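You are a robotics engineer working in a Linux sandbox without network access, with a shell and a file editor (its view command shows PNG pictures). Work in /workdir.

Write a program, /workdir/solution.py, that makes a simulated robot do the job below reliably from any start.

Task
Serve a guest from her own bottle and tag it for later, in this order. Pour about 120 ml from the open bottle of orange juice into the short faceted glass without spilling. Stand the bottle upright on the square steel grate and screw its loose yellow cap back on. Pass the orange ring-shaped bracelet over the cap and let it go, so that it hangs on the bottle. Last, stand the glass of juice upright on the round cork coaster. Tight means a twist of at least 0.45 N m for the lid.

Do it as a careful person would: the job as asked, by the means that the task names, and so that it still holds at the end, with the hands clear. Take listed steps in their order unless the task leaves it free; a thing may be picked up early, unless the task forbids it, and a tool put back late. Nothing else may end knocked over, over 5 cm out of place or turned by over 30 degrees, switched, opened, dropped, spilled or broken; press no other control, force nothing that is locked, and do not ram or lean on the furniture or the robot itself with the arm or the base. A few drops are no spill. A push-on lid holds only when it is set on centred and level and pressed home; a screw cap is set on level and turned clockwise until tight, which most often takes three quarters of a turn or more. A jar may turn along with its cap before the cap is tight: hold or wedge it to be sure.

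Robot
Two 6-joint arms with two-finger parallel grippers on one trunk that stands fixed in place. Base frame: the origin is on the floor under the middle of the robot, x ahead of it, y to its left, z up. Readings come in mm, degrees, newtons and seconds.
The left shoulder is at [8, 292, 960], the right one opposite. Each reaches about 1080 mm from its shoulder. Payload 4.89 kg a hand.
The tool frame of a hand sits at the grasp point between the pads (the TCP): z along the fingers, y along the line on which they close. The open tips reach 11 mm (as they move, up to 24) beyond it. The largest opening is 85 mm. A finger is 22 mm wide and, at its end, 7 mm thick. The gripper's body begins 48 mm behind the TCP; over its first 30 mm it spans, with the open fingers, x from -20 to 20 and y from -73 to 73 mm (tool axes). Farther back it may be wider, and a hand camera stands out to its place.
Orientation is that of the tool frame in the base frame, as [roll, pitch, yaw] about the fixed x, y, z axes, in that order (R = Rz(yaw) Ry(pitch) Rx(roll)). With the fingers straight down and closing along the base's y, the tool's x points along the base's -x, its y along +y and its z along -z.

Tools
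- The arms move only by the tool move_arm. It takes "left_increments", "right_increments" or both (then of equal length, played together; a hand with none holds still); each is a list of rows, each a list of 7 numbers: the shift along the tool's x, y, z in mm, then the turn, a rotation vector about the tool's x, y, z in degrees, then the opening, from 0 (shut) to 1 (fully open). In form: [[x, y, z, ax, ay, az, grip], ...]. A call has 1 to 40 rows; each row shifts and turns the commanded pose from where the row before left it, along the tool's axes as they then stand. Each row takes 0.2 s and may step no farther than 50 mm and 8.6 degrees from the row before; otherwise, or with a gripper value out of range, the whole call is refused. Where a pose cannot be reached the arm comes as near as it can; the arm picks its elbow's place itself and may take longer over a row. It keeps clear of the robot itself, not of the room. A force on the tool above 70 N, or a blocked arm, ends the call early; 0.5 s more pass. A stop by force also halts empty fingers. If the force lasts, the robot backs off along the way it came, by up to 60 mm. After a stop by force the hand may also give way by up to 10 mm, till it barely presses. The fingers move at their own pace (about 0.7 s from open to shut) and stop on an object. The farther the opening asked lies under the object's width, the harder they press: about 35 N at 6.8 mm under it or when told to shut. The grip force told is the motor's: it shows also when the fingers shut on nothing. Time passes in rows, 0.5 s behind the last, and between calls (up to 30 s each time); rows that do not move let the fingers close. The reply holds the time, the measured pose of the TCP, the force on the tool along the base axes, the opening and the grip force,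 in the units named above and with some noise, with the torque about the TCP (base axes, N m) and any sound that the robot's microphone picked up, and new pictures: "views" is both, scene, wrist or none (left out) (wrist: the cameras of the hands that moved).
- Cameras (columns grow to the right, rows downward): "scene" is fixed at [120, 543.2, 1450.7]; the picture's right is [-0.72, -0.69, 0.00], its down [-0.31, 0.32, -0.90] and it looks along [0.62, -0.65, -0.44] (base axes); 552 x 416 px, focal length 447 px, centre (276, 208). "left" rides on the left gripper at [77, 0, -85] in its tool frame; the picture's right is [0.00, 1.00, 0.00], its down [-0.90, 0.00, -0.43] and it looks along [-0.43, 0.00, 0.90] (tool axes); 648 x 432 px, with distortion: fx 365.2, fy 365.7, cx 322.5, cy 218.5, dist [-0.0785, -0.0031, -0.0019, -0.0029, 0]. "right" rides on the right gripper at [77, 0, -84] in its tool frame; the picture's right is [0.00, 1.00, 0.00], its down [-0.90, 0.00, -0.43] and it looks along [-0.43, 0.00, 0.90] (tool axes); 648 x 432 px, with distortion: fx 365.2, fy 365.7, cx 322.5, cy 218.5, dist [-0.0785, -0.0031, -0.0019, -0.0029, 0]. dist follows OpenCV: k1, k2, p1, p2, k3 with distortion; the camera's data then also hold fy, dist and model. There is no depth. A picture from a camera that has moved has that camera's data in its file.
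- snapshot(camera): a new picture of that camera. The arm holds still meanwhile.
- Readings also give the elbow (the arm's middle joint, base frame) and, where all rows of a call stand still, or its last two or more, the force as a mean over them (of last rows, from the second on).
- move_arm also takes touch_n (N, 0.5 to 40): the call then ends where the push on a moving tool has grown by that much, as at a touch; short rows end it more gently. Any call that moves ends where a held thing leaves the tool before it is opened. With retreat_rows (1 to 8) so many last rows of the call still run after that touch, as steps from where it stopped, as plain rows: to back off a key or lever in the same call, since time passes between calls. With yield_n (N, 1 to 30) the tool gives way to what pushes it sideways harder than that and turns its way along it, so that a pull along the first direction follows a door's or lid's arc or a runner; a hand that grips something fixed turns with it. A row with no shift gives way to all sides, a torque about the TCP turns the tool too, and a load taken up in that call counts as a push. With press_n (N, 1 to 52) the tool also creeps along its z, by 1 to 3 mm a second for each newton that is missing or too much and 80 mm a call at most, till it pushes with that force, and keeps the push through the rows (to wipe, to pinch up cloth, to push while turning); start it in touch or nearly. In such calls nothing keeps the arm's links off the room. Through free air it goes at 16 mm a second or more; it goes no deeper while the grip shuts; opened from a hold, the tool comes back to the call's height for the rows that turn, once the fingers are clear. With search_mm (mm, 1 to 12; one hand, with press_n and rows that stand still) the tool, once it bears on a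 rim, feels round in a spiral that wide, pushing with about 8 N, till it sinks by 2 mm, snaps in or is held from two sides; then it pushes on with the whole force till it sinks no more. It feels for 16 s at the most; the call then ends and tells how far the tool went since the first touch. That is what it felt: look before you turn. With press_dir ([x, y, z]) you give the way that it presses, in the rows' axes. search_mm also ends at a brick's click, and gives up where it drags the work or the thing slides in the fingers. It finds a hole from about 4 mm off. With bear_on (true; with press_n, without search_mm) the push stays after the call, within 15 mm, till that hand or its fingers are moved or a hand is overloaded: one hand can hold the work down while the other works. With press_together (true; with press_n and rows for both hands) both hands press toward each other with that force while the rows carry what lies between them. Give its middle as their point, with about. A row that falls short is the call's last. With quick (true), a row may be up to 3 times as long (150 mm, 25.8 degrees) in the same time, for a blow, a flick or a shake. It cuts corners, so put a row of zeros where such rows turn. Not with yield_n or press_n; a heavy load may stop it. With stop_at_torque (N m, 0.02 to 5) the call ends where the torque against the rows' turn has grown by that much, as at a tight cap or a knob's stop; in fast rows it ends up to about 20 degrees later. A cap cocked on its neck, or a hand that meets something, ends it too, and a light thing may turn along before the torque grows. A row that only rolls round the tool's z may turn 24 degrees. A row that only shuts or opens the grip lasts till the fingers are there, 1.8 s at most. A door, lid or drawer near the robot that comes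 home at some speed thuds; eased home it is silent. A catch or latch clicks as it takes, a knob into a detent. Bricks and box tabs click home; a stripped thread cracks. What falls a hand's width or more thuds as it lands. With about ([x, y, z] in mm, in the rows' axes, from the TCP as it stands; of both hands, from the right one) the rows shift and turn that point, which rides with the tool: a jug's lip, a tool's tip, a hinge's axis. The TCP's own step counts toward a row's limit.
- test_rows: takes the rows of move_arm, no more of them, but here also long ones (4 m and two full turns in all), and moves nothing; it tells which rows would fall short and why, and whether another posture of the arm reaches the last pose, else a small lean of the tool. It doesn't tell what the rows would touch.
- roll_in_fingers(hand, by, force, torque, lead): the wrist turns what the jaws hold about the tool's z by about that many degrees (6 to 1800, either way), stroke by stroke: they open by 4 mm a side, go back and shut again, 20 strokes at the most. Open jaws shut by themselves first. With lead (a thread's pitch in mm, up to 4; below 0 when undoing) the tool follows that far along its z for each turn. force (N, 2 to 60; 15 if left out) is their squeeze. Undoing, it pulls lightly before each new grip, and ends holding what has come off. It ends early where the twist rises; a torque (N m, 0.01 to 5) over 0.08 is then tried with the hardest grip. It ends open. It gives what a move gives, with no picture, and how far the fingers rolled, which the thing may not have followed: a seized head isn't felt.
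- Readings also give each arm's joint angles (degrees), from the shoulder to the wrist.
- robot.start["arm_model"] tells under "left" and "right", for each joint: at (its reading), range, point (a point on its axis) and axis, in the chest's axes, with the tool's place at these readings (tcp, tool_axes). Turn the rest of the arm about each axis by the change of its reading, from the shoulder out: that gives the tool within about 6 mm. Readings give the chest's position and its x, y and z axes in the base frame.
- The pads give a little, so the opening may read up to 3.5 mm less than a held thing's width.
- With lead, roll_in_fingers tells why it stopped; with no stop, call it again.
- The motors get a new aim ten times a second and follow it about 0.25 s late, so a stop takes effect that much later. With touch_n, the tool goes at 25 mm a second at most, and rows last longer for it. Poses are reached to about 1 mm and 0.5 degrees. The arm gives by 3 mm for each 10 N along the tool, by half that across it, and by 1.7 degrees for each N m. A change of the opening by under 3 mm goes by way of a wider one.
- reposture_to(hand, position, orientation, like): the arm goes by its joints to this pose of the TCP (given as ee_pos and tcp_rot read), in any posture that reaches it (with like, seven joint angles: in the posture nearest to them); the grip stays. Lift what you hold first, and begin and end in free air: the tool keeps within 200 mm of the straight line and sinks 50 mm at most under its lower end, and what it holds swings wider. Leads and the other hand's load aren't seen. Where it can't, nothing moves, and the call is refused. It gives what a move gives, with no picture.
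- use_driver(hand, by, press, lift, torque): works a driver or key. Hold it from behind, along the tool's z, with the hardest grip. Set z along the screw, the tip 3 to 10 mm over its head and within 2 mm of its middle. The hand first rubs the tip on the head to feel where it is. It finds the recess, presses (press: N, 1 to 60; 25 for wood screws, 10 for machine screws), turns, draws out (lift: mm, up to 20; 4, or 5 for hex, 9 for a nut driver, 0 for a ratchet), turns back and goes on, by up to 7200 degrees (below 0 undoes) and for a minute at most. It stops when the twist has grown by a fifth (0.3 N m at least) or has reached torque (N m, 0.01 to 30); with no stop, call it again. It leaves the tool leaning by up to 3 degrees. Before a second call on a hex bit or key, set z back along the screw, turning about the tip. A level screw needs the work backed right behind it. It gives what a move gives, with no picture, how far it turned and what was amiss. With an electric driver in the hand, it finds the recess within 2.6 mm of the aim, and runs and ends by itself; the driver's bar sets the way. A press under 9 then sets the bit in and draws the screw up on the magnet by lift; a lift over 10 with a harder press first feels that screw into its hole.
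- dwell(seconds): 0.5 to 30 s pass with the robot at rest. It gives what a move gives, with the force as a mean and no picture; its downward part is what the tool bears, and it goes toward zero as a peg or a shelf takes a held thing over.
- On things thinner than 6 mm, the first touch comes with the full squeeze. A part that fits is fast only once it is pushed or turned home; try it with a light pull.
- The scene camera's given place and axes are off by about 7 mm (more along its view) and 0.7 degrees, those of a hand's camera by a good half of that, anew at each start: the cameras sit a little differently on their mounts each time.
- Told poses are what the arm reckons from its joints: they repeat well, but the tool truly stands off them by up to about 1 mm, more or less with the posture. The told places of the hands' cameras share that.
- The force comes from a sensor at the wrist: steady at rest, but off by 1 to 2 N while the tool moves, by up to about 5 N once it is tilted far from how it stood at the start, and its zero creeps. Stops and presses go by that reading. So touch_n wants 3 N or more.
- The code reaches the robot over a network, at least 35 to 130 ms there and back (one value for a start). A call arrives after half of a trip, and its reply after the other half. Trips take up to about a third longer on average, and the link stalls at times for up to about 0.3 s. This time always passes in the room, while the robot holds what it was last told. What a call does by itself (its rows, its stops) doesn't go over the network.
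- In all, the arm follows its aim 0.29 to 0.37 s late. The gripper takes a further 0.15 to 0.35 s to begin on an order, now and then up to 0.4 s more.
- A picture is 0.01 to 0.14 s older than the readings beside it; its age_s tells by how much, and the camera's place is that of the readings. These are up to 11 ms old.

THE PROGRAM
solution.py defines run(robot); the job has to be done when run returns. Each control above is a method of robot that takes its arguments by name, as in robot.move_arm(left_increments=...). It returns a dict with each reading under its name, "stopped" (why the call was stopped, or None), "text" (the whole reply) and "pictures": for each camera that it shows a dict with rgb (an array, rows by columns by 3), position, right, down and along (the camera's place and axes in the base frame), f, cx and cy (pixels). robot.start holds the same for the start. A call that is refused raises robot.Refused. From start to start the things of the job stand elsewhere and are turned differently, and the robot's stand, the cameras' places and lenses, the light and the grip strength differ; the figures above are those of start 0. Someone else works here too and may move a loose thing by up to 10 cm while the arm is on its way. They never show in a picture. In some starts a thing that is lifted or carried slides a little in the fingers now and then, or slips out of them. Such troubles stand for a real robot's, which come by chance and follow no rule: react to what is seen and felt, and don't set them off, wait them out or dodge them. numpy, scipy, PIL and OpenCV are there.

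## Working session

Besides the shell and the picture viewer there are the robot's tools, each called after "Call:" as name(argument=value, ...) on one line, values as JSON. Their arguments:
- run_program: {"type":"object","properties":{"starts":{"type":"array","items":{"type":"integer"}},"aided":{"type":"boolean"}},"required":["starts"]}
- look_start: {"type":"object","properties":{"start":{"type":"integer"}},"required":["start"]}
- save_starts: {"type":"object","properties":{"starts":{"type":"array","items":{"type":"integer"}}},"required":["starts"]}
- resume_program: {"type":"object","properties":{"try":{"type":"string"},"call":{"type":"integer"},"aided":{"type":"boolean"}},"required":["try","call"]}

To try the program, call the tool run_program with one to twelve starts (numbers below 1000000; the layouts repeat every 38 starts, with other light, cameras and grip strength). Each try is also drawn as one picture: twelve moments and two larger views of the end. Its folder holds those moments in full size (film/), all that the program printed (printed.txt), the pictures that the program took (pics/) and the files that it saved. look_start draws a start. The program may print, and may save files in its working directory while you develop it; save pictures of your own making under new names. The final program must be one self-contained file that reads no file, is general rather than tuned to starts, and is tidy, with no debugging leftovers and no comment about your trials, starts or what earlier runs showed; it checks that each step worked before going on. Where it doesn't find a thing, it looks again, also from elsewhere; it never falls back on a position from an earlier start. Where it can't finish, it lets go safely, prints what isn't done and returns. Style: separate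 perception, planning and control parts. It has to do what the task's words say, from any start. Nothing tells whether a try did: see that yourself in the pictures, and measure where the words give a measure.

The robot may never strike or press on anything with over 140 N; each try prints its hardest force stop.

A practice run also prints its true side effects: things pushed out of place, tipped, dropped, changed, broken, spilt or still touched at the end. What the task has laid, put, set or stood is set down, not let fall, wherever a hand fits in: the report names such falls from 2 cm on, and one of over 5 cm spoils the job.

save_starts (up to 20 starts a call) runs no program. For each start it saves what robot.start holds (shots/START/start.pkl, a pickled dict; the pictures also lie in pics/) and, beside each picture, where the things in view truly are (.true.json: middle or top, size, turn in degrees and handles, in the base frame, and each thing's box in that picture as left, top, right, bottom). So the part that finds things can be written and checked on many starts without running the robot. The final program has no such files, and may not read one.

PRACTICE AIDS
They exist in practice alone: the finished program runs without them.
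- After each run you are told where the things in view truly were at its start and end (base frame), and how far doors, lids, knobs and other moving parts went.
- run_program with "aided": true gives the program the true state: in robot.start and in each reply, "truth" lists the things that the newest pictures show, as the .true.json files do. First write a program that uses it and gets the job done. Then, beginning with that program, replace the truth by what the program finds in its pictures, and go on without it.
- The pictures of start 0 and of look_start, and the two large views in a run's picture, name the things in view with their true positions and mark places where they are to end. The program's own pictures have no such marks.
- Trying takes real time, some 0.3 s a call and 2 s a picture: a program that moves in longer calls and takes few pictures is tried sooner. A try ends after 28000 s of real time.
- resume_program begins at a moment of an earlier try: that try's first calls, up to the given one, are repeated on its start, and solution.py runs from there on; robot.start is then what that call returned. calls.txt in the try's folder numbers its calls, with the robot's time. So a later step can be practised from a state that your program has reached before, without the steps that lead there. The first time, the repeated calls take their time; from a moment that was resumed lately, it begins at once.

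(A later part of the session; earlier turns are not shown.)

```bash
cd /workdir; cat src/a_base.py src/b_see_core.py
```

```text
"""Serve a guest from her own bottle and tag it for later.

The robot pours the juice, stands the bottle on the grate, screws its cap on, hangs the bracelet
on it and stands the glass on the coaster.  The file has five parts: shapes and geometry,
perception, planning, control, and the job itself.  Units are mm, degrees, N and ml.
"""
import contextlib
import copy
import itertools
import math
from collections import namedtuple

import cv2
import numpy as np
from scipy.spatial import ConvexHull
from scipy.spatial.distance import cdist
from scipy.spatial.transform import Rotation

# ======================================================================================
# Shapes and geometry
# ======================================================================================

SIDES = ("left", "right")
UP = np.array([0.0, 0.0, 1.0])
TABLE = 900.0                       # height of the counter
FULL_OPENING = 85.0

# The size of each thing: its height, the radius that its foot print fits in, and its width where it is held.
HEIGHT = {"bottle": 238.0, "glass": 90.0, "cap": 15.0, "ring": 14.0, "coaster": 6.0, "grate": 14.0}
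RADIUS = {"bottle": 42.0, "glass": 42.0, "cap": 20.5, "ring": 35.0, "coaster": 50.0, "grate": 92.0}
WIDTH = {"bottle": 73.5, "glass": 73.0, "cap": 41.0, "ring": 64.0}
VESSELS = ("bottle", "glass")
BASES = ("grate", "coaster")
GRATE_SIDE = 136.0
BOTTLE_MOUTH = 232.0                # height of the open bottle
MOUTH_RADIUS = 16.0
SEAT = {"cap": 225.0, "ring": 181.0}  # how high over the bottle's foot each comes to lie when it is laid on

# Where a thing stands: the middle of its foot, and how it is turned.
Place = namedtuple("Place", "foot yaw")


class Trouble(Exception):
    """A step did not work out."""


class Bump(Trouble):
    """An arm was stopped where its way should have been free."""


def other(side):
    return SIDES[1 - SIDES.index(side)]


def wrap(angle, period=360.0):
    return (angle + period / 2) % period - period / 2


def unit(v):
    v = np.asarray(v, float)
    return v / np.maximum(np.linalg.norm(v, axis=-1, keepdims=True), 1e-9)


def dot(a, b):
    return (a * b).sum(-1)


def gap(a, b):
    """Distance of two points on the floor plan."""
    return math.hypot(a[0] - b[0], a[1] - b[1])


def bearing(v):
    return np.degrees(np.arctan2(v[..., 1], v[..., 0]))


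def direction(heading):
    h = np.radians(heading)
    return np.stack([np.cos(h), np.sin(h), np.zeros_like(h)], -1)


def shift(offset):
    """Poses (4 x 4) that only move by the offsets."""
    offset = np.asarray(offset, float)
    poses = np.tile(np.eye(4), offset.shape[:-1] + (1, 1))
    poses[..., :3, 3] = offset
    return poses


def spin(axis, degrees):
    """Poses that only turn about an axis through the origin."""
    vector = np.asarray(degrees, float)[..., None] * unit(axis)
    poses = shift(np.zeros_like(vector))
    turns = Rotation.from_rotvec(vector.reshape(-1, 3), degrees=True).as_matrix()
    poses[..., :3, :3] = turns.reshape(vector.shape + (3,))
    return poses


def frame(foot, heading):
    """Upright frames at a foot point, with x along the heading."""
    return shift(foot) @ spin(UP, heading)


def transform(poses, points):
    """The points (M x 3) as each of the poses places them."""
    return points @ np.swapaxes(poses[..., :3, :3], -1, -2) + poses[..., None, :3, 3]


def turn_between(a, b):
    """Rotation vector from pose a to pose b, in the axes of a."""
    return Rotation.from_matrix(a[:3, :3].T @ b[:3, :3]).as_rotvec(degrees=True)


def tool_pose(dip, camera_up, ahead=0.0, up=0.0):
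    """The tool in an upright frame: the fingers point along x, `dip` below level, and close level."""
    z = np.array([math.cos(math.radians(dip)), 0.0, -math.sin(math.radians(dip))])
    y = np.array([0.0, -1.0 if camera_up else 1.0, 0.0])
    pose = shift([ahead, 0.0, up])
    pose[:3, :3] = np.column_stack([np.cross(y, z), y, z])
    return pose


def between(a, b, fractions, twist=0.0):
    """Poses on the straight way from a to b; `twist` adds a roll about the tool's z."""
    fractions = np.asarray(fractions, float)
    turns = Rotation.from_rotvec(fractions[:, None] * turn_between(a, b), degrees=True).as_matrix()
    poses = shift(a[:3, 3] + fractions[:, None] * (b[:3, 3] - a[:3, 3]))
    poses[:, :3, :3] = a[:3, :3] @ turns
    return poses @ spin(UP, twist * fractions)


def tip_reach(opening):
    """How far the finger tips stand out beyond the TCP."""
    return math.sqrt(57.0 ** 2 - (opening / 2 - 5.5) ** 2) - 32.8

# ======================================================================================
# Perception
# ======================================================================================

EDGE_FLOOR = 20.0                   # the squared strength, in units of the grain, at which an edge half counts


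def smooth(image, sigma):
    return cv2.GaussianBlur(image, (0, 0), sigma)


def seen_mean(values, least_share=0.5):
    """The mean over the last axis of what was in view; NaN where too little was."""
    seen = np.isfinite(values)
    count = seen.sum(-1)
    mean = np.where(seen, values, 0).sum(-1) / np.maximum(count, 1)
    return np.where(count >= max(1, least_share * values.shape[-1]), mean, np.nan)


def lookup(image, u, v):
    """The image's values at columns u and rows v; NaN outside it."""
    maps = [np.resize(np.asarray(m, np.float32), (u.size // 1024 + 1, 1024)) for m in (u, v)]
    values = cv2.remap(image, *maps, cv2.INTER_LINEAR, borderMode=cv2.BORDER_CONSTANT, borderValue=(np.nan,) * 4)
    return values.reshape(-1, *image.shape[2:])[:u.size].reshape(u.shape + image.shape[2:])


def grid(steps, reach):
    """All offsets of up to `reach` steps each way along each axis."""
    return np.array(list(itertools.product(range(-reach, reach + 1), repeat=len(steps)))) * steps


def climb(score, start, steps, scales, reach=3):
    """Maximises score(parameters, scale) on ever finer grids; gives the best parameters and score."""
    best, value = np.asarray(start, float), np.nan
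    for scale in scales:
        for _ in range(3):
            offsets = grid(np.asarray(steps, float) * scale, reach)
            values = np.nan_to_num(score(best + offsets, scale), nan=-np.inf)
            if not np.isfinite(values.max()):
                return best, -np.inf
            i = values.argmax()
            best, value = best + offsets[i], values[i]
            if np.all(np.abs(offsets[i]) <= np.abs(offsets).max(0) * 0.99):
                break
    return best, value


def hull_pixels(view, points):
    return cv2.convexHull(np.column_stack(view.project(points)).round().astype(np.int32))


def finger_blocks(opening):
    """Corners, in the tool frame, of blocks that enclose the fingers."""
    tip, half = tip_reach(opening), opening / 2
    parts = [(11, (0, 8), (0, -38)), (12, (7, 15), (-8, -40)), (20, (-8, 36), (-40, -62))]
    return [np.array([(a, sign * (half + y), tip + z) for a in (-x, x) for y in ys for z in zs])
            for sign in (-1, 1) for x, ys, zs in parts]


def told_mount(picture, tool):
    """The told pose of a hand's camera in the frame of its tool."""
    camera = shift(picture["position"])
    axes = np.column_stack([picture["right"], picture["down"], picture["along"]])
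    camera[:3, :3] = Rotation.from_matrix(axes).as_matrix()
    return np.linalg.inv(tool) @ camera


class View:
    """A picture of a hand's camera, to be sampled at points of the room."""

    def __init__(self, picture, tool, opening, mount):
        self.rgb = np.asarray(picture["rgb"], np.float32)
        self.tool, self.opening = tool, opening
        self.focal = float(picture["f"]), float(picture.get("fy", picture["f"]))
        self.centre = float(picture["cx"]), float(picture["cy"])
        self.distortion = [float(k) for k in picture.get("dist", np.zeros(5))]
        self.features, self.layers, self.hidden = {}, {}, np.zeros(self.rgb.shape[:2], np.uint8)
        self.mounted(mount)

    def mounted(self, mount):
        """Places the camera on the tool, and hides the hand's own fingers."""
        self.camera = self.tool @ mount
        self.eye = self.camera[:3, 3]
        return self.hide(transform(self.tool, block) for block in finger_blocks(self.opening))

    def hide(self, solids):
        """Leaves out what the solids, each given by points on its outside, cover in the picture."""
        mask = np.zeros_like(self.hidden)
        for points in solids:
            if ((points - self.eye) @ self.camera[:3, 2]).min() > 1:
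                cv2.fillConvexPoly(mask, hull_pixels(self, points), 1)
        self.hidden, self.layers = self.hidden | cv2.dilate(mask, np.ones((7, 7), np.uint8)), {}
        return self

    def without(self, solids):
        return copy.copy(self).hide(solids)

    def pixels(self, local):
        """Columns and rows of points given in the camera's frame."""
        local = np.asarray(local, np.float32)
        depth = np.maximum(local[..., 2], 1.0)
        x, y = np.clip(local[..., 0] / depth, -3, 3), np.clip(local[..., 1] / depth, -3, 3)
        k1, k2, p1, p2, k3 = self.distortion
        r2 = np.minimum(x * x + y * y, 2.0)
        gain = 1 + r2 * (k1 + r2 * (k2 + r2 * k3))
        u = (x * gain + 2 * p1 * x * y + p2 * (r2 + 2 * x * x)) * self.focal[0] + self.centre[0]
        v = (y * gain + 2 * p2 * x * y + p1 * (r2 + 2 * y * y)) * self.focal[1] + self.centre[1]
        return np.where(local[..., 2] > 1, u, -10), v

    def project(self, points):
        return self.pixels((points - self.eye) @ self.camera[:3, :3])

    def shows(self, points, border=0):
        u, v = self.project(points)
        return (u > border) & (u < self.rgb.shape[1] - border) & (v > border) & (v < self.rgb.shape[0] - border)

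    def pixel_size(self, points):
        return np.linalg.norm(points - self.eye, axis=-1) / self.focal[0]

    def layer(self, feature, blur=0.0):
        """A feature of the picture, blurred by so many pixels; NaN where it is hidden."""
        if feature not in self.features:
            self.features[feature] = feature(self.rgb).astype(np.float32)
        if (feature, blur) not in self.layers:
            image = self.features[feature].copy()
            image[self.hidden > 0] = 0
            if blur:
                weight = smooth(1 - self.hidden.astype(np.float32), blur)
                image = (smooth(image, blur).T / np.maximum(weight, 0.01).T).T.copy()
            image[self.hidden > 0] = np.nan
            self.layers[feature, blur] = image
        return self.layers[feature, blur]

    def sample(self, feature, points, blur=0.0):
        return lookup(self.layer(feature, blur), *self.project(points))

    def trace(self, curves):
        """The pieces of curves (N x M x 3) in the picture: middles, unit steps to their right, lengths."""
        u, v = self.project(curves)
        du, dv = np.diff(u), np.diff(v)
        length = np.maximum(np.hypot(du, dv), 1e-3)
        return u[:, 1:] - du / 2, v[:, 1:] - dv / 2, -dv / length, du / length, length

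    def alignment(self, parts, blur=0.0):
        """How well edges of any kind run along every part of an outline; NaN if about half is out of view."""
        seen = whole = logarithm = 0.0
        for curves in parts:
            u, v, du, dv, length = self.trace(curves)
            edges = lookup(self.layer(edge_field, blur), u, v)
            along = edges[..., 0] * (du * du - dv * dv) + edges[..., 1] * 2 * du * dv
            visible = dot(np.isfinite(along), length)
            mean = dot(np.nan_to_num(along / (0.7 + np.abs(along))), length) / np.maximum(visible, 1e-3)
            logarithm += visible * np.log(np.maximum(mean, 0) + 0.04)
            seen, whole = seen + visible, whole + length.sum(1)
        score = (np.exp(logarithm / np.maximum(seen, 1e-3)) - 0.04) * np.sqrt(seen / whole)
        return np.where(seen > 0.5 * whole, score, np.nan)

    def contrast(self, feature, curves, reach):
        """How much higher a feature is so many pixels to the left of each piece of the curves than to its right."""
        u, v, du, dv, _ = self.trace(curves)
        left, right = (lookup(self.layer(feature), u + way * du, v + way * dv) for way in (-reach, reach))
        return left - right


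def pad_edges():
    """Points on the outline of the open finger pads in the tool frame, and their outward normals."""
    tip, half = 10.8, FULL_OPENING / 2
    edges = [((11, half + 1.5, tip), (11, half + 6.5, tip), (0.5, 0, 1), 8),
             ((9, half, tip), (-7, half, tip), (0, -1, 0), 8),
             ((-11, half, tip - 5), (-11, half, tip - 30), (0, -1, 0), 10)]
    points = np.vstack([np.linspace(a, b, count) for a, b, _, count in edges])
    normals = np.vstack([np.tile(unit(normal), (count, 1)) for _, _, normal, count in edges])
    return np.vstack([points, points * [1, -1, 1]]), np.vstack([normals, normals * [1, -1, 1]])


def mount_from_pads(views, told):
    """How a camera really sits on its tool, from where it sees the open finger pads."""
    grey = smooth(np.median([view.rgb.mean(2) for view in views], axis=0).astype(np.float32), 0.7)
    points, normals = pad_edges()

    def mounts(errors):
        return told @ shift(errors[..., :3]) @ spin(UP, errors[..., 3])

    def score(errors, scale):
        seen = np.linalg.inv(mounts(errors))
        dark, light = (lookup(grey, *views[0].pixels(transform(seen, points + way * max(scale, 0.3) * normals)))
                       for way in (-1, 1))
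        return seen_mean((light - dark) / (light + dark + 10 if scale > 0.5 else 100))

    coarse = np.insert(grid((1.5, 1.5, 2.0), 7), 3, 0.0, axis=1)
    start = coarse[np.nanargmax(score(coarse, 1.5))]
    return mounts(climb(score, start, (1, 1, 1.5, 0.7), (0.6, 0.25, 0.1, 0.04), 2)[0])


# ---- what is looked for in a picture ----

def warmth(rgb):
    """High on orange, yellow and cork, low on the counter under any light."""
    red, _, blue = cv2.split(smooth(rgb, 0.7))
    return (red - blue) / (red + blue + 20)


def redness(rgb):
    """Higher on the bracelet than on the juice, and on the juice than on the cap."""
    red, green, _ = cv2.split(smooth(rgb, 0.7))
    return (red - green) / (red + green + 20)


def red_light(rgb):
    return np.log(smooth(rgb[..., 0], 0.7) + 10)


def fine_detail(rgb):
    grey = np.log(rgb.mean(2) + 10)
    return smooth(grey, 1.0) - smooth(grey, 4.0)


def edge_field(rgb):
    """Edges of colour, faint ones as well as strong ones, as vectors at twice their normal's angle."""
    image = np.log(smooth(rgb, 1.0) + 12)
    dx, dy = cv2.Sobel(image, -1, 1, 0), cv2.Sobel(image, -1, 0, 1)
    grain = dx[::3, ::3][(rgb[::3, ::3].min(2) > 25) & (rgb[::3, ::3].max(2) < 250)]
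    whiten = np.eye(3)
    for _ in range(3):
        size = np.linalg.norm(grain @ whiten, axis=1)
        quiet = grain[size <= np.quantile(size, 0.7)]
        spread, axes = np.linalg.eigh(quiet.T @ quiet / len(quiet) + 1e-5 * np.eye(3))
        whiten = (axes / np.sqrt(spread)).astype(np.float32)
    dx, dy = dx @ whiten, dy @ whiten
    xx, yy, xy = dot(dx, dx), dot(dy, dy), dot(dx, dy)
    return np.dstack([xx - yy, 2 * xy]) / (smooth(xx + yy, 3.0) + EDGE_FLOOR)[..., None]
```

```bash
cd /workdir; cat src/b_see_things.py
```

```text
# ---- how the things look ----

GLASS_FLOOR = 10.0                  # height of the bottom inside the glass
LABEL_TOP = 132.0
BOTTLE_ORDER = 1.42                 # how square the bottle is; see surface()


def surface(places, angles, radii, heights, order=2.0):
    """Points on upright bodies (N x 4: foot and yaw) where their walls face the given angles.

    Their section is a circle, or with an order under 2 a square with rounded corners.
    """
    if order == 2.0:
        outward = direction(angles)
    else:
        facing = direction(angles - places[:, 3:])
        powers = np.abs(facing) ** (order - 1)
        local = np.sign(facing) * powers / dot(powers, np.abs(facing))[..., None] ** (1 - 1 / order)
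        outward = local[..., :1] * direction(places[:, 3:]) + local[..., 1:2] * direction(places[:, 3:] + 90)
    return places[:, None, :3] + np.asarray(radii)[..., None] * outward + np.asarray(heights)[..., None] * UP


def arc(eye, places, radius, height, first, last, count, order=2.0):
    """Level arcs, counter-clockwise; the angles count from the side that faces the camera."""
    angles = bearing(eye - places[:, :3])[:, None] + np.linspace(first, last, count)
    return surface(places, angles, radius, height, order)


def silhouette(eye, places, profile, count, order=2.0):
    """The outline of upright bodies with a profile of (radius, height), counter-clockwise as seen.

    It comes in two parts: down the left flank, round the foot and up the right; and round the top.
    """
    radii, heights = np.array(profile, float).T
    to_eye = eye - places[:, :3]
    lean = radii + np.gradient(radii, heights) * (to_eye[:, 2:] - heights)
    flank = np.degrees(np.arccos(np.clip(lean / np.hypot(to_eye[:, :1], to_eye[:, 1:2]), -0.99, 0.99)))
    sweep, facing = np.linspace(-1, 1, count + 2), bearing(to_eye)[:, None]
    rings = [*range(len(radii))[::-1], *[0] * count, *range(len(radii))]
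    lower = facing + np.hstack([-flank[:, ::-1], flank[:, :1] * sweep[1:-1], flank])
    upper = facing + 180 + (180 - flank[:, -1:]) * sweep
    return [surface(places, lower, radii[rings], heights[rings], order),
            surface(places, upper, radii[-1], heights[-1], order)]


def inner_radius(height):
    """Of the glass, at a height over its foot."""
    return np.interp(height, (GLASS_FLOOR, 56, 62, 90), (26.8, 33.7, 38.5, 39.3))


def juice_volume(level):
    heights = np.linspace(GLASS_FLOOR, max(level, GLASS_FLOOR), 50)
    return math.pi * np.mean(inner_radius(heights) ** 2) * (heights[-1] - GLASS_FLOOR) / 1000


def juice_curves(eye, places, level):
    return silhouette(eye, places, [(inner_radius(z), z) for z in np.linspace(GLASS_FLOOR, level, 6)], 12)


def glass_curves(eye, places):
    cone = [(28.3 + 0.15 * z, z) for z in range(1, 56, 9)]
    rim = [arc(eye, places, 40.5, 89.5, 75, 285, 15), arc(eye, places, 40.5, 89.5, -75, 75, 11)]
    return silhouette(eye, places, cone, 10)[:1] + rim


def bottle_curves(eye, places):
    body = [(36.0, 3)] + [(37.2, z) for z in range(15, 130, 14)]
    label_top = arc(eye, places, 37.2, LABEL_TOP, -75, 75, 16, BOTTLE_ORDER)
    return silhouette(eye, places, body, 13, BOTTLE_ORDER)[:1] + [label_top]


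def coaster_curves(eye, places):
    return silhouette(eye, places, [(RADIUS["coaster"], 0.5), (RADIUS["coaster"], HEIGHT["coaster"])], 12)


def cap_curves(eye, places):
    side = silhouette(eye, places, [(20.1, 0.4), (20.1, 13.3)], 16)[0]
    return [side, arc(eye, places, 19.1, 15.0, 110, 250, 15), arc(eye, places, 19.6, 14.4, -60, 60, 9)]


def ring_curves(eye, places):
    hole = [arc(eye, places, 29.0, 13.5, -55, 55, 7), arc(eye, places, 29.0, 0.5, 125, 235, 7)]
    return silhouette(eye, places, [(32.0, 0.5), (32.0, 13.5)], 12) + hole


def grate_curves(eye, places):
    """Lines along its bars."""
    poses, span = frame(places[:, :3], places[:, 3]), np.linspace(-GRATE_SIDE / 2, GRATE_SIDE / 2, 9)
    return [transform(poses, np.array([(x, 0.93 * y, HEIGHT["grate"]) for x in span])) for y in span[::2]]


# How a thing is known in a picture: the curves that its edges run along; arcs (radius, height,
# half their angle) on which it is warm in colour and beside it; the step of the search; the
# yaws that look different; the finest blur that its edges are matched at; the least score.
Look = namedtuple("Look", "curves warm cold step yaws finest least")
LOOKS = {
    "bottle": Look(bottle_curves, (38, 9, 50), (62, 0, 60), 8.0, (0, 30, 60), 0.0, 0.3),
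    "grate": Look(grate_curves, None, None, 22.0, range(0, 180, 20), 6.0, 0.3),
    "coaster": Look(coaster_curves, (36, 6, 160), (66, 0, 160), 8.0, (0,), 0.0, 0.3),
    "cap": Look(cap_curves, (11, 15, 160), (36, 7, 160), 6.0, (0,), 0.0, 0.3),
    "ring": Look(ring_curves, (30.5, 7, 160), (12, 7, 160), 6.0, (0,), 0.0, 0.3),
    "glass": Look(glass_curves, None, None, 6.0, (0,), 0.0, 0.17),
}


def served_look(juice):
    """The look of the glass with so many ml in it: that of the juice."""
    levels = np.arange(GLASS_FLOOR, HEIGHT["glass"])
    level = np.interp(juice, [juice_volume(z) for z in levels], levels)
    return Look(lambda eye, places: juice_curves(eye, places, level),
                (26, (GLASS_FLOOR + level) / 2, 50), (55, 0, 90), 6.0, (0,), 0.0, 0.45)


def wheel_look(name):
    """The look of the cap or the bracelet when it stands on its edge, with its axis along the yaw."""
    radius, half = WIDTH[name] / 2, HEIGHT[name] / 2

    def curves(eye, places):
        facing = np.where(dot(eye - places[:, :3], direction(places[:, 3])) > 0, 90.0, -90.0)
        poses = frame(places[:, :3] + radius * UP, places[:, 3]) @ spin((0, 1, 0), facing)
        eyes = transform(np.linalg.inv(poses), eye[None])[:, 0]
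        return [transform(poses, part) for part in silhouette(eyes, 0 * places, [(radius, -half), (radius, half)], 14)]

    return Look(curves, (4, 1.9 * radius, 160), (2 * radius, radius, 160), 6.0, range(0, 180, 30), 0.0, 0.45)


def match(look, view, places, blur):
    """How well a view shows a thing at each of the places, with edges blurred by so many mm; NaN if it can't tell."""
    scores = np.full(len(places), np.nan)
    inside = view.shows(places[:, :3] + 20 * UP, -60)
    if not inside.any():
        return scores
    places = places[inside]
    blur = round(2 * max(blur, look.finest) / np.median(view.pixel_size(places[:, :3]))) / 2
    scores[inside] = view.alignment(look.curves(view.eye, places), blur)
    if look.warm:
        warm, cold = (seen_mean(view.sample(warmth, arc(view.eye, places, radius, height, -half, half, 7)), 0.2)
                      for radius, height, half in (look.warm, look.cold))
        scores[inside] *= np.clip(np.nan_to_num(warm - cold, nan=0.05) / 0.08, 0, 1)
    return scores


def joint_match(look, views, places, blur):
    """The mean match of the views that can tell, counting for less the fewer of them there are."""
    scores = np.array([match(look, view, places, blur) for view in views])
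    return np.nansum(scores, 0) / (np.isfinite(scores).sum(0) + 1) * (2 if len(views) == 1 else 1)


def refine(look, views, place):
    """The nearest place at which the views agree best with a thing's look, and its score."""
    turns = len(look.yaws) > 1

    def places(parameters):
        x, y, yaw = parameters.T if turns else (*parameters.T, 0 * parameters[:, 0])
        return np.column_stack([x, y, np.full(len(x), place.foot[2]), yaw])

    start = [*place.foot[:2], place.yaw][:2 + turns]
    best, score = climb(lambda parameters, blur: joint_match(look, views, places(parameters), blur),
                        start, (0.7, 0.7, 2.0)[:len(start)], (3.0, 1.5, 0.7, 0.3))
    return Place(np.array([*best[:2], place.foot[2]]), best[2] if turns else place.yaw), score


def search(look, views, low, high, height=TABLE, taken=()):
    """The best place of a thing between two corners of the floor plan, and its score.

    It stays out of the circles (middle, radius) that are taken.
    """
    def is_free(spots):
        return np.all([np.linalg.norm(spots[..., :2] - middle[:2], axis=-1) > radius for middle, radius in taken], 0)

    xs, ys = (np.arange(a, b + look.step, look.step) for a, b in zip(low, high))
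    places = np.array(np.meshgrid(xs, ys, [height], look.yaws)).reshape(4, -1).T
    scores, found = joint_match(look, views, places, look.step / 2) * is_free(places), []
    for _ in range(3):
        best = places[scores.argmax()]
        place, score = refine(look, views, Place(best[:3], best[3]))
        found.append((place, score if is_free(place.foot) else 0.0))
        scores[np.linalg.norm(places[:, :2] - best[:2], axis=1) < 25] = -np.inf
    return max(found, key=lambda candidate: candidate[1])


def locate(look, view, known, reach):
    """Where one view shows a thing that is at its known place or within reach of it; or None."""
    stayed = refine(look, [view], known)
    moved = search(look, [view], known.foot[:2] - reach, known.foot[:2] + reach, known.foot[2])
    place, score = moved if moved[1] > 1.1 * stayed[1] else stayed
    return place if score >= look.least else None


def find_wheel(name, view, foot):
    """Where a steep view shows the cap or the bracelet standing on its edge, near a point; None if it doesn't."""
    (wheel, standing), (_, lying) = (search(look, [view], foot[:2] - 60, foot[:2] + 60, foot[2])
                                     for look in (wheel_look(name), LOOKS[name]))
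    return wheel if standing > max(wheel_look(name).least, 1.15 * lying) else None


def looks_the_same(before, after, name, foot):
    """Whether two views from one pose show the same round a flat thing, as far as both of them see it."""
    points = foot + np.insert(grid((2.0, 2.0), int(0.45 * RADIUS[name]) + 4), 2, HEIGHT[name], axis=1)
    a, b = (view.sample(fine_detail, points) for view in (before, after))
    seen = np.isfinite(a + b)
    return seen.mean() < 0.15 or np.corrcoef(a[seen], b[seen])[0, 1] > 0.45


def chip_yaw(views, foot):
    """The side of the bracelet on which its black chip sits."""
    angles, dark = np.arange(0.0, 360.0, 5.0), []
    for view in views:
        points = foot + 33 * direction(angles[:, None] + (-10, -5, 0, 5, 10)) + 11 * UP
        light = view.sample(red_light, points).mean(1)
        if np.isfinite(light).any():
            dark.append((np.nanmedian(light) - light) / view.pixel_size(foot))
    return angles[np.nansum(dark, 0).argmax()] if dark else 0.0


def level_places(spots, height):
    return np.column_stack([spots, np.tile((height, 0.0), (len(spots), 1))])


def find_collar(view, foot):
    """Where the yellow collar under the thread shows the bottle's foot to be; None if it isn't near there."""
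    def score(spots, scale):
        places = level_places(spots, foot[2])
        lower, upper = (view.contrast(warmth, arc(view.eye, places, radius, height, -95, 95, 25), 1.5 + scale)
                        for radius, height in ((20.4, 214.5), (18.7, 219.0)))
        lower, upper = (np.maximum(seen_mean(np.clip(edge, -0.25, 0.25)), 0) for edge in (lower, -upper))
        return np.sqrt(lower * upper)

    best, value = climb(score, foot[:2], (1.0, 1.0), (0.7, 0.15), 14)
    return np.append(best, foot[2]) if value > 0.06 else None


def trial_places(view, thing, offsets):
    """The camera in a held thing's own frame, and the thing's places there if it is off by each of the offsets."""
    return transform(np.linalg.inv(thing), view.eye[None])[0], np.insert(offsets, 3, 0.0, axis=1)


def offset_in_hand(name, view, thing, axis, span):
    """How far, within a span along one of its own axes, a held thing is seen to be from its supposed pose."""
    steps = np.arange(*span, 0.2)
    eye, places = trial_places(view, thing, steps[:, None] * axis)
    if name == "bottle":
        label_top = transform(thing, arc(eye, places, 37.2, LABEL_TOP, -12, 12, 21, BOTTLE_ORDER))
        scores = seen_mean(np.clip(view.contrast(redness, label_top, 3.0), -0.1, 0.1)) / 0.1
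    else:
        scores = view.alignment([transform(thing, part) for part in LOOKS[name].curves(eye, places)], 1.0)
    scores = np.nan_to_num(scores)
    return np.average(steps, weights=np.maximum(scores - 0.9 * scores.max(), 1e-9)), scores.max()


def label_slide(view, bottle):
    """How far down the held bottle's white label begins, and whether it is in the picture at all."""
    slides = np.arange(8.0, -40.0, -0.5)
    eye, places = trial_places(view, bottle, slides[:, None] * UP)
    rows = transform(bottle, arc(eye, places, 37.2, LABEL_TOP, -10, 10, 21, BOTTLE_ORDER))
    colour = view.sample(redness, rows, 1.5)
    seen = np.isfinite(colour).mean(1) > 0.3
    if seen.sum() < 8:
        return 0.0, False
    slides, colour = slides[seen], np.nanquantile(colour[seen], 0.8, axis=1)
    ahead = np.array([colour[i:i + 8].max() for i in range(len(colour) - 2)])
    white = ahead.min()
    if white > 0.12 or colour[:ahead.argmin() + 1].max() < white + 0.07:
        return slides[-1], False
    return slides[np.argmax(ahead < white + 0.05)], True


def slide_in_hand(name, view, thing):
    """How far a held thing is seen to have slid along its upright, and whether it still sits well enough."""
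    slide, sits_well = 0.0, True
    if name == "bottle":
        slide, sits_well = label_slide(view, thing)
    elif name != "glass":
        slide, score = offset_in_hand(name, view, thing, UP, (-12, 4))
        slide, sits_well = slide * (score > 0.3), score > 0.3 or name == "ring"
    across_view = slide * np.cross(thing[:3, 2], unit(view.tool[:3, 3] - view.eye))
    return slide if np.linalg.norm(across_view) > 2.0 else 0.0, sits_well


def is_upside_down(view, cap):
    """Whether the cap, at that pose if it were upright, shows its hollow side in place of its evenly lit top."""
    spots = grid((1.0, 1.0), 16)
    spots = spots[np.linalg.norm(spots, axis=1) < 16.5]
    light = view.sample(red_light, transform(cap, np.insert(spots, 2, HEIGHT["cap"], axis=1)), 1.0)
    (x, y), light = spots[np.isfinite(light)].T, light[np.isfinite(light)]
    shading = np.column_stack([x ** 0, x, y, x * x, x * y, y * y])
    return np.std(light - shading @ np.linalg.lstsq(shading, light, rcond=None)[0]) > 0.085


def lies_on_bottle(name, view, foot):
    """Whether a view from above shows the cap on the neck, or the bracelet round it."""
    if name == "cap":
        place, score = refine(LOOKS[name], [view], Place(foot + SEAT[name] * UP, 0.0))
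        return score > 0.45 and gap(place.foot, foot) < 6

    def hoops(heights):
        places = level_places(foot[None, :2], foot[2])
        arcs = np.vstack([arc(view.eye, places, 30.5, height, -80, 80, 17) for height in heights])
        return np.median(np.nan_to_num(view.sample(redness, arcs)).max(0))

    return hoops(range(176, 212, 2)) > max(hoops((140, 145, 150)), 0.2) + 0.06


def shows_cork(view, foot):
    """Whether the near rim of the coaster is to be seen there, in front of the glass that stands on it."""
    places = level_places(foot[None, :2], foot[2])
    on, beside = (view.sample(warmth, arc(view.eye, places, radius, height, -80, 80, 33), 1.0)
                  for radius, height in ((42.0, HEIGHT["coaster"]), (64.0, 0.0)))
    return seen_mean(np.where(np.isfinite(on + beside), on - beside > 0.08, np.nan))[0] > 0.7


def wet_excess(view, place, levels, facing):
    """By how many mm more of the glass's wall up to each level looks like juice than like the counter."""
    counter = np.nanquantile(view.sample(warmth, arc(view.eye, place, 55, 0, -110, 110, 23)), 0.3)
    wall = np.vstack([arc(view.eye, place, inner_radius(z), z, facing - 55, facing + 55, 12) for z in levels])
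    return np.cumsum(1 - 2 * np.mean(view.sample(warmth, wall) < counter + 0.18, axis=1))


def juice_in_glass(view, foot):
    """How many ml a view from the side shows in the glass, by the juice's colour and then by its outline."""
    def outline_contrast(places, level, reach):
        lower, top = (view.contrast(warmth, part, reach) for part in juice_curves(view.eye, places, level))
        return seen_mean(np.clip(lower, -0.3, 0.3)), seen_mean(np.clip(top[:, 2:-2], -0.3, 0.3))

    def outline_scores(place, levels, reach):
        return np.nan_to_num([sum(outline_contrast(place, level, reach))[0] for level in levels])

    place, levels = level_places(foot[None, :2], foot[2]), np.arange(GLASS_FLOOR + 1, 88.0, 1.0)
    near, far = (wet_excess(view, place, levels, facing) for facing in (0, 180))
    scores = np.where(near > 0, outline_scores(place, levels, 4.0) + 0.005 * far, 0.0)
    if scores.max() < 0.15:
        return 0.0
    level = levels[scores.argmax()]
    best, _ = climb(lambda spots, scale: outline_contrast(level_places(spots, foot[2]), level, 1 + 2 * scale)[0],
                    foot[:2], (1.0, 1.0), (1.0, 0.3))
    levels = np.arange(max(level - 5, GLASS_FLOOR + 0.2), level + 5, 0.25)
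    return juice_volume(levels[outline_scores(level_places(best[None], foot[2]), levels, 1.5).argmax()])


def solid_of(name, pose):
    """Points whose hull encloses a thing."""
    if name == "grate":
        corners = np.array(list(itertools.product((-1, 1), (-1, 1), (0, 1))))
        return transform(pose, corners * [GRATE_SIDE / 2 + 4, GRATE_SIDE / 2 + 4, HEIGHT[name]])
    rings = [(45, 0), (45, 160), (24, 238)] if name == "bottle" else [(RADIUS[name] + 3, z) for z in (0, HEIGHT[name])]
    return transform(pose, np.vstack([radius * direction(np.arange(0.0, 360, 20)) + z * UP for radius, z in rings]))
```

```bash
cd /workdir; cat src/f_bench.py
```

```text
WITHIN_A_PUSH = 125.0               # how far from its known place a thing is looked for at first
CHANCE_SCORES = (0.2, 0.17, 0.15, 0.13)  # what shadows and seams may score after each round of overviews


class Bench:
    """The two arms at the counter and what is known of the things on it: looks, takes and puts."""

    def __init__(self, robot):
        self.arms = Arms(robot)
        self.mounts = {side: told_mount(robot.start["pictures"][side], self.arms.pose(side)) for side in SIDES}
        self.places = {}                # of the things that stand free
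        self.lost = set()               # things that fell and have not been seen since
        self.floor = TABLE              # the arms stay above it
        self.juice = 0.0                # in the glass
        self.latest = {}                # each hand's last view

    # ---- getting about ----

    def room(self, side=None):
        """The counter as it is known; for one arm, with the other arm where it stands."""
        room = Room(self.arms.models, self.places, self.floor)
        return room.beside(self.arms.stance(other(side)), self.arms.pose(other(side))) if side else room

    @contextlib.contextmanager
    def keeping_high(self):
        """Raises the hands and keeps them above all things, while it is not known where one of them is."""
        for side in filter(self.arms.is_mobile, SIDES):
            if (missing := OVER_ALL_THINGS + 110 - self.arms.pose(side)[2, 3]) > 30:
                self.go_to_any(side, shift(np.outer((1.0, 0.7, 0.4), missing * UP)) @ self.arms.pose(side))
        self.floor = OVER_ALL_THINGS
        try:
            yield
        finally:
            self.floor = TABLE

    def go_to_any(self, side, goals):
        """Goes round all that is known to the first of the poses that it can get to; tells whether it did."""
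        arms = self.arms
        for goal in goals:
            if close_to(arms.pose(side), goal):
                return True
            if (path := self.room(side).route(arms.stance(side), arms.pose(side), goal)) is not None:
                arms.move(side, path, STEADY if arms.load[side] else BRISK)
                return True
        return False

    def travel(self, side, goal):
        """Goes to a pose; if need be, the other hand makes room."""
        if not self.go_to_any(side, [goal]):
            self.park(other(side), clear_of=[goal])
            if not self.go_to_any(side, [goal]):
                raise Trouble(f"the {side} arm has no free way")

    def park(self, side, clear_of=()):
        """Takes a hand, if it is idle, out of the way, also of the poses that the other one is going to."""
        arms, room = self.arms, self.room(side)
        if arms.is_shut(side):
            return
        if len(clear_of):
            room = room.beside(arms.stance(other(side)), np.array(clear_of))
        poses = np.array(rest_poses(side, arms.stance(side).flipped))
        costs = room.cost(arms.stance(side), poses[:, None]) + 0.3 * np.arange(len(poses))
        self.go_to_any(side, poses[np.argsort(costs)])

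    def swing_in(self, side):
        """Brings an arm that stands far out to the side round to the counter."""
        arms = self.arms
        if (excess := OUTWARD_SWING[side] + 10 - arms.swing(side)) > 0:
            arms.move(side, arms.models[side].swung(arms.pose(side), np.linspace(0, excess, 12)[1:]), BRISK)

    def set_posture(self, side, flipped):
        if self.arms.stance(side).flipped != flipped:
            self.park(other(side))
            self.travel(side, flipping_pose(side, not flipped))
            self.arms.reposture(side, flipping_pose(side, flipped), flipped)

    # ---- looking ----

    def view(self, side, target=None):
        """A new view that leaves out the other arm, or as much of it as is nearer than a target."""
        arms, load = self.arms, self.arms.load[other(side)]
        view = View(arms.picture(side), arms.pose(side), arms.width(side), self.mounts[side])
        solids = [ball[:3] + ball[3] * unit(grid((1, 1, 1), 1)) for ball in self.room(side).balls if ball[3] > 0]
        solids += [solid_of(load.name, self.held_pose(other(side)))] if load else []
        depth = np.inf if target is None else np.linalg.norm(target - view.eye)
        self.latest[side] = view.hide(solid for solid in solids if cdist(solid, [view.eye]).min() < depth)
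        return view

    def look_of(self, name):
        return served_look(self.juice) if name == "glass" and self.juice > 30 else LOOKS[name]

    def overview(self, side, stops):
        views = []
        self.park(other(side))
        for flipped, pose in stops:
            self.set_posture(side, flipped)
            if self.go_to_any(side, [pose]):
                views.append(self.view(side))
        self.park(side)
        return views

    def survey(self):
        """Finds out how the cameras sit, and where all things are."""
        views = []
        for side in SIDES:
            self.swing_in(side)
        for side in SIDES:
            with self.keeping_high():
                own = self.overview(side, survey_stops(side, 0))
            self.mounts[side] = mount_from_pads(own, self.mounts[side])
            views += [view.mounted(self.mounts[side]) for view in own]
        for name in ("bottle", "grate", "coaster", "cap", "ring", "glass"):
            self.search_counter(name, views)

    def search_counter(self, name, views):
        """Finds a thing anywhere on the counter, taking more pictures until the views show it."""
        bases = [None] + [n for n in BASES if name in self.lost - set(BASES)]
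        for round_, chance in enumerate(CHANCE_SCORES, 1):
            if views:
                score, place, clear = max((self.search_on(base, name, views) for base in bases), key=lambda r: r[0])
                if score >= max(chance, 0.7 * self.look_of(name).least):
                    return self.note_place(name, place, clear)
            with self.keeping_high():
                for side in SIDES:
                    if round_ < len(CHANCE_SCORES) and not self.arms.is_shut(side):
                        views += self.overview(side, survey_stops(side, round_))
        raise Trouble(f"the {name} is nowhere to be seen")

    def search_on(self, base, name, views):
        """The score and place of a thing on a base or the bare counter, and the views with other things left out."""
        solids = [solid_of(n, frame(*p)) for n, p in self.places.items() if n not in (name, base)]
        clear, area = [view.without(solids) for view in views], WORK_AREA
        if base:
            x, y, z = top_of(self.room(), base)
            area = (x - RADIUS[base], y - RADIUS[base]), (x + RADIUS[base], y + RADIUS[base]), z
        looks = [LOOKS[name], wheel_look(name)] if name in SEAT and name in self.lost else [self.look_of(name)]
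        taken = [(p.foot, (WIDTH[n] + WIDTH[name]) / 2) for n, p in self.places.items()
                 if name in WIDTH and n in set(VESSELS) - self.lost - {name}]
        place, score = max((search(look, clear, *area, taken=taken) for look in looks), key=lambda result: result[1])
        return score, place, clear

    def note_place(self, name, place, views):
        """Enters where the views show a thing, on whatever lies under it there."""
        foot = ground_under(self.room().without(name), place.foot)
        if foot[2] != place.foot[2]:
            place = refine(self.look_of(name), views, Place(foot, place.yaw))[0]
        self.places[name] = place._replace(yaw=chip_yaw(views, place.foot)) if name == "ring" else place
        self.lost.discard(name)

    def spot(self, side, name, slack=0.0):
        """One look at a thing from where the hand is; tells how far it is from where it was thought to be.

        Within the slack, its known place stands.
        """
        view, known = self.view(side, self.places[name].foot), self.places[name]
        in_front = [solid_of(n, frame(*p)) for n, p in self.places.items()
                    if HEIGHT[n] > max(50, HEIGHT[name]) and (n == "bottle" or self.juice > 30)
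                    and gap(p.foot, view.eye) < gap(known.foot, view.eye) + 20]
        place = locate(self.look_of(name), view.without(in_front), known, WITHIN_A_PUSH)
        if place is None:
            return np.inf
        off = gap(place.foot, known.foot)
        if off >= slack:
            self.note_place(name, place._replace(yaw=known.yaw) if name == "bottle" and off < 12 else place, [view])
        return off

    def go_to_see(self, side, target, pitch, distance, clear_of=()):
        """Brings a hand's camera to where it sees a point well; tells whether it could.

        The other hand makes way if it hides the point; `clear_of` are poses that it is going to.
        """
        arms, mate = self.arms, other(side)

        def looks(room):
            later = room.beside(arms.stance(mate), np.array(clear_of)) if len(clear_of) else room
            return plan_look(room, later, arms.stance(side), arms.pose(side), target, pitch, distance)

        if self.go_to_any(side, looks(self.room(side))):
            return True
        if arms.is_mobile(mate) and len(looks(self.room())):
            for pose in plan_standing_off(self.room(mate), arms.stance(mate), [arms.pose(mate), *clear_of[:1]]):
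                if len(looks(self.room().beside(arms.stance(mate), pose))) and self.go_to_any(mate, [pose]):
                    return self.go_to_any(side, looks(self.room(side)))
        return False

    def middle_of(self, name):
        return self.places[name].foot + min(HEIGHT[name] / 2, 60) * UP

    def confirm(self, side, name, pitch, slack=0.0, clear_of=()):
        """Has an idle hand look whether a thing still stands about where it did; if not, finds it."""
        known = self.places[name]
        in_view = any(self.go_to_see(side, self.middle_of(name), pitch, 330.0, poses) for poses in (clear_of, ()))
        if not in_view or not np.isfinite(self.spot(side, name, slack)):
            self.find(side, name)
        return gap(self.places[name].foot, known.foot) < 15

    def find(self, side, name):
        """Looks for a thing that is not where it was thought to be: from above, then all over the counter."""
        views = []
        self.lost.add(name)
        for hand, pitch, distance in ((side, 60, 430), (other(side), 60, 430), (side, 42, 470)):
            if len(views) < 2 and not self.arms.is_shut(hand):
                if self.go_to_see(hand, self.middle_of(name), pitch, distance):
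                    views.append(self.view(hand))
        self.search_counter(name, views)
        if name in SEAT:
            self.lay_flat(side, name)

    def lay_flat(self, side, name):
        """Has a hand look closely at the cap or the bracelet, and tips it over if it stands on its edge."""
        self.set_posture(side, False)
        if not self.go_to_see(side, self.middle_of(name), 75.0, 230.0):
            return
        if wheel := find_wheel(name, self.view(side), self.places[name].foot):
            self.lost.add(name)
            side, way = plan_toppling(self.room(), name, wheel)
            if side:
                self.set_posture(side, False)
                self.park(other(side), clear_of=way)
                self.arms.command[side] = FULL_OPENING
                self.travel(side, way[0])
                self.arms.move(side, way[1:], PROBE)
            raise Trouble(f"the {name} stood on its edge")

    def is_on_bottle(self, side, name):
        """Has an idle hand look whether the cap or the bracelet, if it fell near the bottle, lies on it."""
        bottle = self.places.get("bottle")
        if bottle is None or gap(bottle.foot, self.places[name].foot) > 90:
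            return False
        self.set_posture(side, False)
        return (self.go_to_see(side, bottle.foot + SEAT[name] * UP, 60.0, 230.0)
                and lies_on_bottle(name, self.view(side), bottle.foot))

    def nearest_hand(self, name):
        """The idle hand that is nearest to a thing."""
        arms = self.arms
        return min(SIDES, key=lambda side: (arms.is_shut(side), gap(arms.pose(side)[:3, 3], self.places[name].foot)))

    # ---- taking ----

    def held_pose(self, side):
        return self.arms.pose(side) @ np.linalg.inv(self.arms.load[side].tool)

    def held_grip(self, side):
        """A hand's grip, to plan with; one that came out a little low counts as high as it was meant to be."""
        name, tool = self.arms.load[side]
        meant = min(GRIPS[name], key=lambda grip: np.linalg.norm(turn_between(grip.tool, tool))).tool
        tool = shift(max(0.0, meant[2, 3] + 1 - tool[2, 3]) * UP) @ tool
        flipped = self.arms.stance(side).flipped
        roll = np.sign(self.arms.roll(side)) if name in VESSELS and not flipped else 0
        return Grip(flipped, tool, min(FULL_OPENING, WIDTH[name] + 24), 0.0, roll)

    def grips(self, side, name):
        return abs(self.arms.width(side) - WIDTH[name]) < WIDTH_SLACK

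    def holds(self, side):
        load = self.arms.load[side]
        return load is not None and self.arms.width(side) > WIDTH[load.name] - WIDTH_SLACK

    def hand_with(self, name):
        return next((side for side, load in self.arms.load.items() if load and load.name == name), None)

    def take(self, name, plan):
        """Has a hand lift a thing, unless one holds it already; gives that hand."""
        if not self.hand_with(name):
            side, tool = self.seize(name, plan)
            self.arms.load[side] = Load(name, tool)
            height = self.places.pop(name).foot[2] + LIFT
            for _ in range(2):
                if (missing := height - self.held_pose(side)[2, 3]) > 8:
                    self.arms.move(side, [shift(missing * UP) @ self.arms.pose(side)], GENTLE)
                    self.check_hold(side)
        return self.hand_with(name)

    def seize(self, name, plan):
        """Closes a hand on a thing in the way that `plan` finds best; gives the hand and its pose on the thing."""
        arms = self.arms
        for _ in range(ATTEMPTS):
            grasp = plan(self.room())
            if not np.isfinite(grasp.cost):
                raise Trouble(f"there is no way to take the {name}")
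            side, heading = grasp.side, self.reach(name, grasp)
            if heading is None:
                continue
            tool = np.linalg.inv(frame(self.places[name].foot, heading)) @ arms.pose(side)
            tool[1, 3] = 0.0
            arms.grip(side, 0.0)
            if self.grips(side, name):
                return side, self.true_hold(side, name, tool)
            arms.grip(side, grasp.grip.opening)
            self.back_off(side, name, tool)
            self.find(side, name)
        raise Trouble(f"the {name} could not be taken")

    def true_hold(self, side, name, tool):
        """The tool's pose on a thing that it has just closed on, with the depth of the grip taken from a look."""
        if name == "glass":
            return tool
        thing = self.arms.pose(side) @ np.linalg.inv(tool)
        ahead, score = offset_in_hand(name, self.view(side), thing, np.eye(3)[0], (-10, 10))
        return shift((-ahead, 0, 0)) @ tool if score > 0.3 else tool

    def reach(self, name, grasp):
        """Brings the open fingers round a thing, looking on the way; gives the heading, or None to plan anew."""
        arms, side, grip, heading = self.arms, grasp.side, grasp.grip, grasp.heading
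        far, near, *_, hold = approach(name, grip.tool)

        def pose(step):
            return frame(self.places[name].foot, heading) @ step

        self.set_posture(side, grip.flipped)
        self.park(other(side), clear_of=[pose(far), pose(hold)])
        arms.command[side] = grip.opening
        self.travel(side, pose(far))
        start = arms.pose(side)
        for step, slack in ((near, 20.0), (hold, 10.0)):
            off = self.spot(side, name)
            heading = plan_grasp(self.room(side), side, name, grip, heading).heading if off <= slack else None
            if heading is None:
                break
            if step is near:
                arms.move(side, [pose(near)], GENTLE, 1.0)
            elif not arms.feel(side, pose(hold), 8.0, PROBE):
                return heading
        arms.move(side, [start], GENTLE)
        if not np.isfinite(off) or off > 20 and name == "bottle":
            self.find(side, name)
        return None

    def follow_slide(self, side):
        """Looks how far down a hand's thing has slid in the fingers; tells whether it still sits well."""
        name, tool = self.arms.load[side]
        if not self.holds(side):
            raise Trouble(f"the {name} slipped out")
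        slide, sits_well = slide_in_hand(name, self.view(side), self.held_pose(side))
        self.arms.load[side] = Load(name, shift(-slide * UP) @ tool)
        return sits_well

    def check_hold(self, side):
        """Makes sure that a hand's thing sits well enough to work with; gives the view."""
        if not self.follow_slide(side):
            raise Trouble(f"the {self.arms.load[side].name} sits badly in the fingers")
        return self.latest[side]

    def turn_cap_over(self, giver):
        """Passes the cap, held upside down, to the other hand, which takes it by its top; gives that hand."""
        arms, taker = self.arms, other(giver)
        grip = plan_taking_over(self.room(), taker)
        handovers = plan_handovers(self.room(), giver, arms.load[giver].tool, grip)
        self.set_posture(taker, False)
        arms.command[taker] = grip.opening
        for give, (ready, *_, take) in itertools.islice(handovers, 8):
            self.park(taker, clear_of=[give])
            if not self.go_to_any(giver, [give]):
                continue
            self.check_hold(giver)
            if self.go_to_any(taker, [ready]):
                if arms.feel(taker, take, 8.0, PROBE):
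                    raise Trouble("the fingers met the cap")
                arms.grip(taker, 0.0)
                if not self.grips(taker, "cap"):
                    raise Trouble("the other hand missed the cap")
                arms.load[taker] = Load("cap", grip.tool)
                self.release(giver)
                arms.load[taker] = Load("cap", self.true_hold(taker, "cap", grip.tool))
                self.park(giver)
                return taker
        raise Trouble("the cap cannot be passed from hand to hand")

    # ---- putting ----

    def back_off(self, side, name, tool):
        """Draws the open fingers away from a thing, the way they came."""
        thing = self.arms.pose(side) @ np.linalg.inv(tool)
        first, *rest = thing @ approach(name, tool)[-2::-1]
        room, stance = self.room(), self.arms.stance(side)
        self.arms.move(side, [first, *itertools.takewhile(lambda pose: room.in_reach(stance, pose), rest)], GENTLE)

    def release(self, side):
        """Opens the hand, leaving its thing where it is, and backs off."""
        arms, (name, tool) = self.arms, self.arms.load[side]
        arms.grip(side, self.held_grip(side).opening)
        arms.load[side] = None
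        self.back_off(side, name, tool)

    def landing(self, side, foot, extra=0.0):
        """Poses of the hand for setting its thing down: over the foot point, then on its way out."""
        name, grip = self.arms.load[side].name, self.held_grip(side)
        placing = plan_setting_down(self.room(), side, name, grip, foot, extra)
        if not np.isfinite(placing.cost):
            raise Trouble(f"there is no way to set the {name} down")
        return frame(foot, placing.heading) @ np.array([shift(LIFT * UP) @ grip.tool, *approach(name, grip.tool)])

    def lower(self, side):
        """Lowers the held thing; tells whether it came to stand on what should be under it."""
        foot = self.held_pose(side)[:3, 3]
        drop = foot[2] - ground_under(self.room(), foot)[2]
        return self.arms.feel(side, shift(-(drop + 10) * UP) @ self.arms.pose(side), 4.0)

    def let_stand(self, side):
        """Lets go of a thing that stands, and looks whether it stayed."""
        name, thing = self.arms.load[side].name, self.held_pose(side)
        self.places[name] = Place(ground_under(self.room(), thing[:3, 3]), bearing(thing[:3, 0]))
        self.release(side)
        if not np.isfinite(self.spot(side, name, slack=6.0)):
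            self.find(side, name)

    def put_at(self, side, foot):
        self.travel(side, self.landing(side, foot)[0])
        self.follow_slide(side)
        if not self.lower(side):
            raise Trouble(f"the {self.arms.load[side].name} met nothing to stand on")
        self.let_stand(side)

    def put_on(self, side, base, extra=0.0):
        """Sets the held thing on the grate or coaster, which the other hand keeps an eye on."""
        watcher, doubted = other(side), False

        def base_has_stayed():
            return doubted or looks_the_same(before, self.view(watcher), base, self.places[base].foot)

        for _ in range(ATTEMPTS):
            ways = self.landing(side, top_of(self.room(), base), extra)
            if not self.confirm(watcher, base, 55.0, 15.0, ways):
                doubted = False
                continue
            before = self.latest[watcher]
            self.travel(side, ways[0])
            self.follow_slide(side)
            if base_has_stayed():
                if self.lower(side) and base_has_stayed():
                    return self.let_stand(side)
                self.arms.move(side, ways[:1], GENTLE)
            doubted = True
        raise Trouble(f"the {base} does not stay in one place")

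    def put_aside(self, side):
        """Sets the held thing down on the nearest clear spot that the hand gets to, or else right where it is."""
        name, room, thing = self.arms.load[side].name, self.room(), self.held_pose(side)
        below = np.append(thing[:2, 3], TABLE)
        spots = sorted(free_spots(room, name), key=lambda spot: gap(spot, below))
        if spots and gap(spots[0], below) < 90 and elbow_room(room, name, below) > 20:
            spots.insert(0, below)
        for most, spot in itertools.product((AWKWARD / 2, np.inf), spots):
            if plan_setting_down(room, side, name, self.held_grip(side), spot).cost < most:
                return self.put_at(side, spot)
        if thing[2, 2] > 0.99 and thing[2, 3] < TABLE + 2 * LIFT and elbow_room(room, name, below) > 0:
            if self.lower(side):
                return self.let_stand(side)
        raise Trouble(f"there is no room to set the {name} down")

    def make_way(self, judge, names):
        """Moves one of the things to a better spot if the step that `judge` prices is too awkward as they stand."""
        if (cost := judge(self.room())) > AWKWARD:
            for name in names:
                relayed, spot = plan_relay(self.room(), name, judge)
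                if relayed + 2 < cost:
                    return self.put_at(self.take(name, lambda room: plan_move(room, name, spot)), spot)

    # ---- after a setback ----

    def note_fall(self, name, pose):
        """Enters a thing as lost, somewhere below the pose that it last had."""
        self.places[name] = Place(ground_under(self.room(), pose[:3, 3]), bearing(pose[:3, 0]))
        self.lost.add(name)

    def doubt_vessels(self):
        """Has the bottle and the glass looked for again, since they may not stand where they are thought to."""
        self.lost |= self.places.keys() & set(VESSELS)

    def free_hands(self):
        """Opens the hands that carry nothing and draws them out of whatever they are close to."""
        arms = self.arms
        for side in SIDES:
            if self.holds(side):
                continue
            if arms.load[side]:
                self.note_fall(arms.load[side].name, self.held_pose(side))
                arms.load[side] = None
            arms.grip(side, FULL_OPENING)
            here, room = arms.pose(side), self.room(side)
            if not np.isfinite(room.cost(arms.stance(side), here[None, None])[0]):
                ways = np.array([here @ shift((0, 0, -back)) for back in (60, 100, 30)] + [shift(70 * UP) @ here])
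                ways = ways[room.in_reach(arms.stance(side), ways)]
                if len(ways):
                    arms.move(side, [ways[room.cost(arms.stance(side), ways[:, None]).argmin()]], GENTLE)

    def recover(self):
        """Gets the hands clear, finds what has gone astray, and sets down what is still held.

        Gives the names of the things that have come to lie on the bottle.
        """
        self.arms.wait(2.0)
        self.free_hands()
        on_bottle = set()
        for name in sorted(self.lost):
            side = self.nearest_hand(name)
            if name in SEAT and self.is_on_bottle(side, name):
                on_bottle.add(name)
                self.lost.remove(name)
                del self.places[name]
            else:
                self.find(side, name)
        for side in SIDES:
            if self.arms.load[side]:
                self.put_aside(side)
        return on_bottle
```

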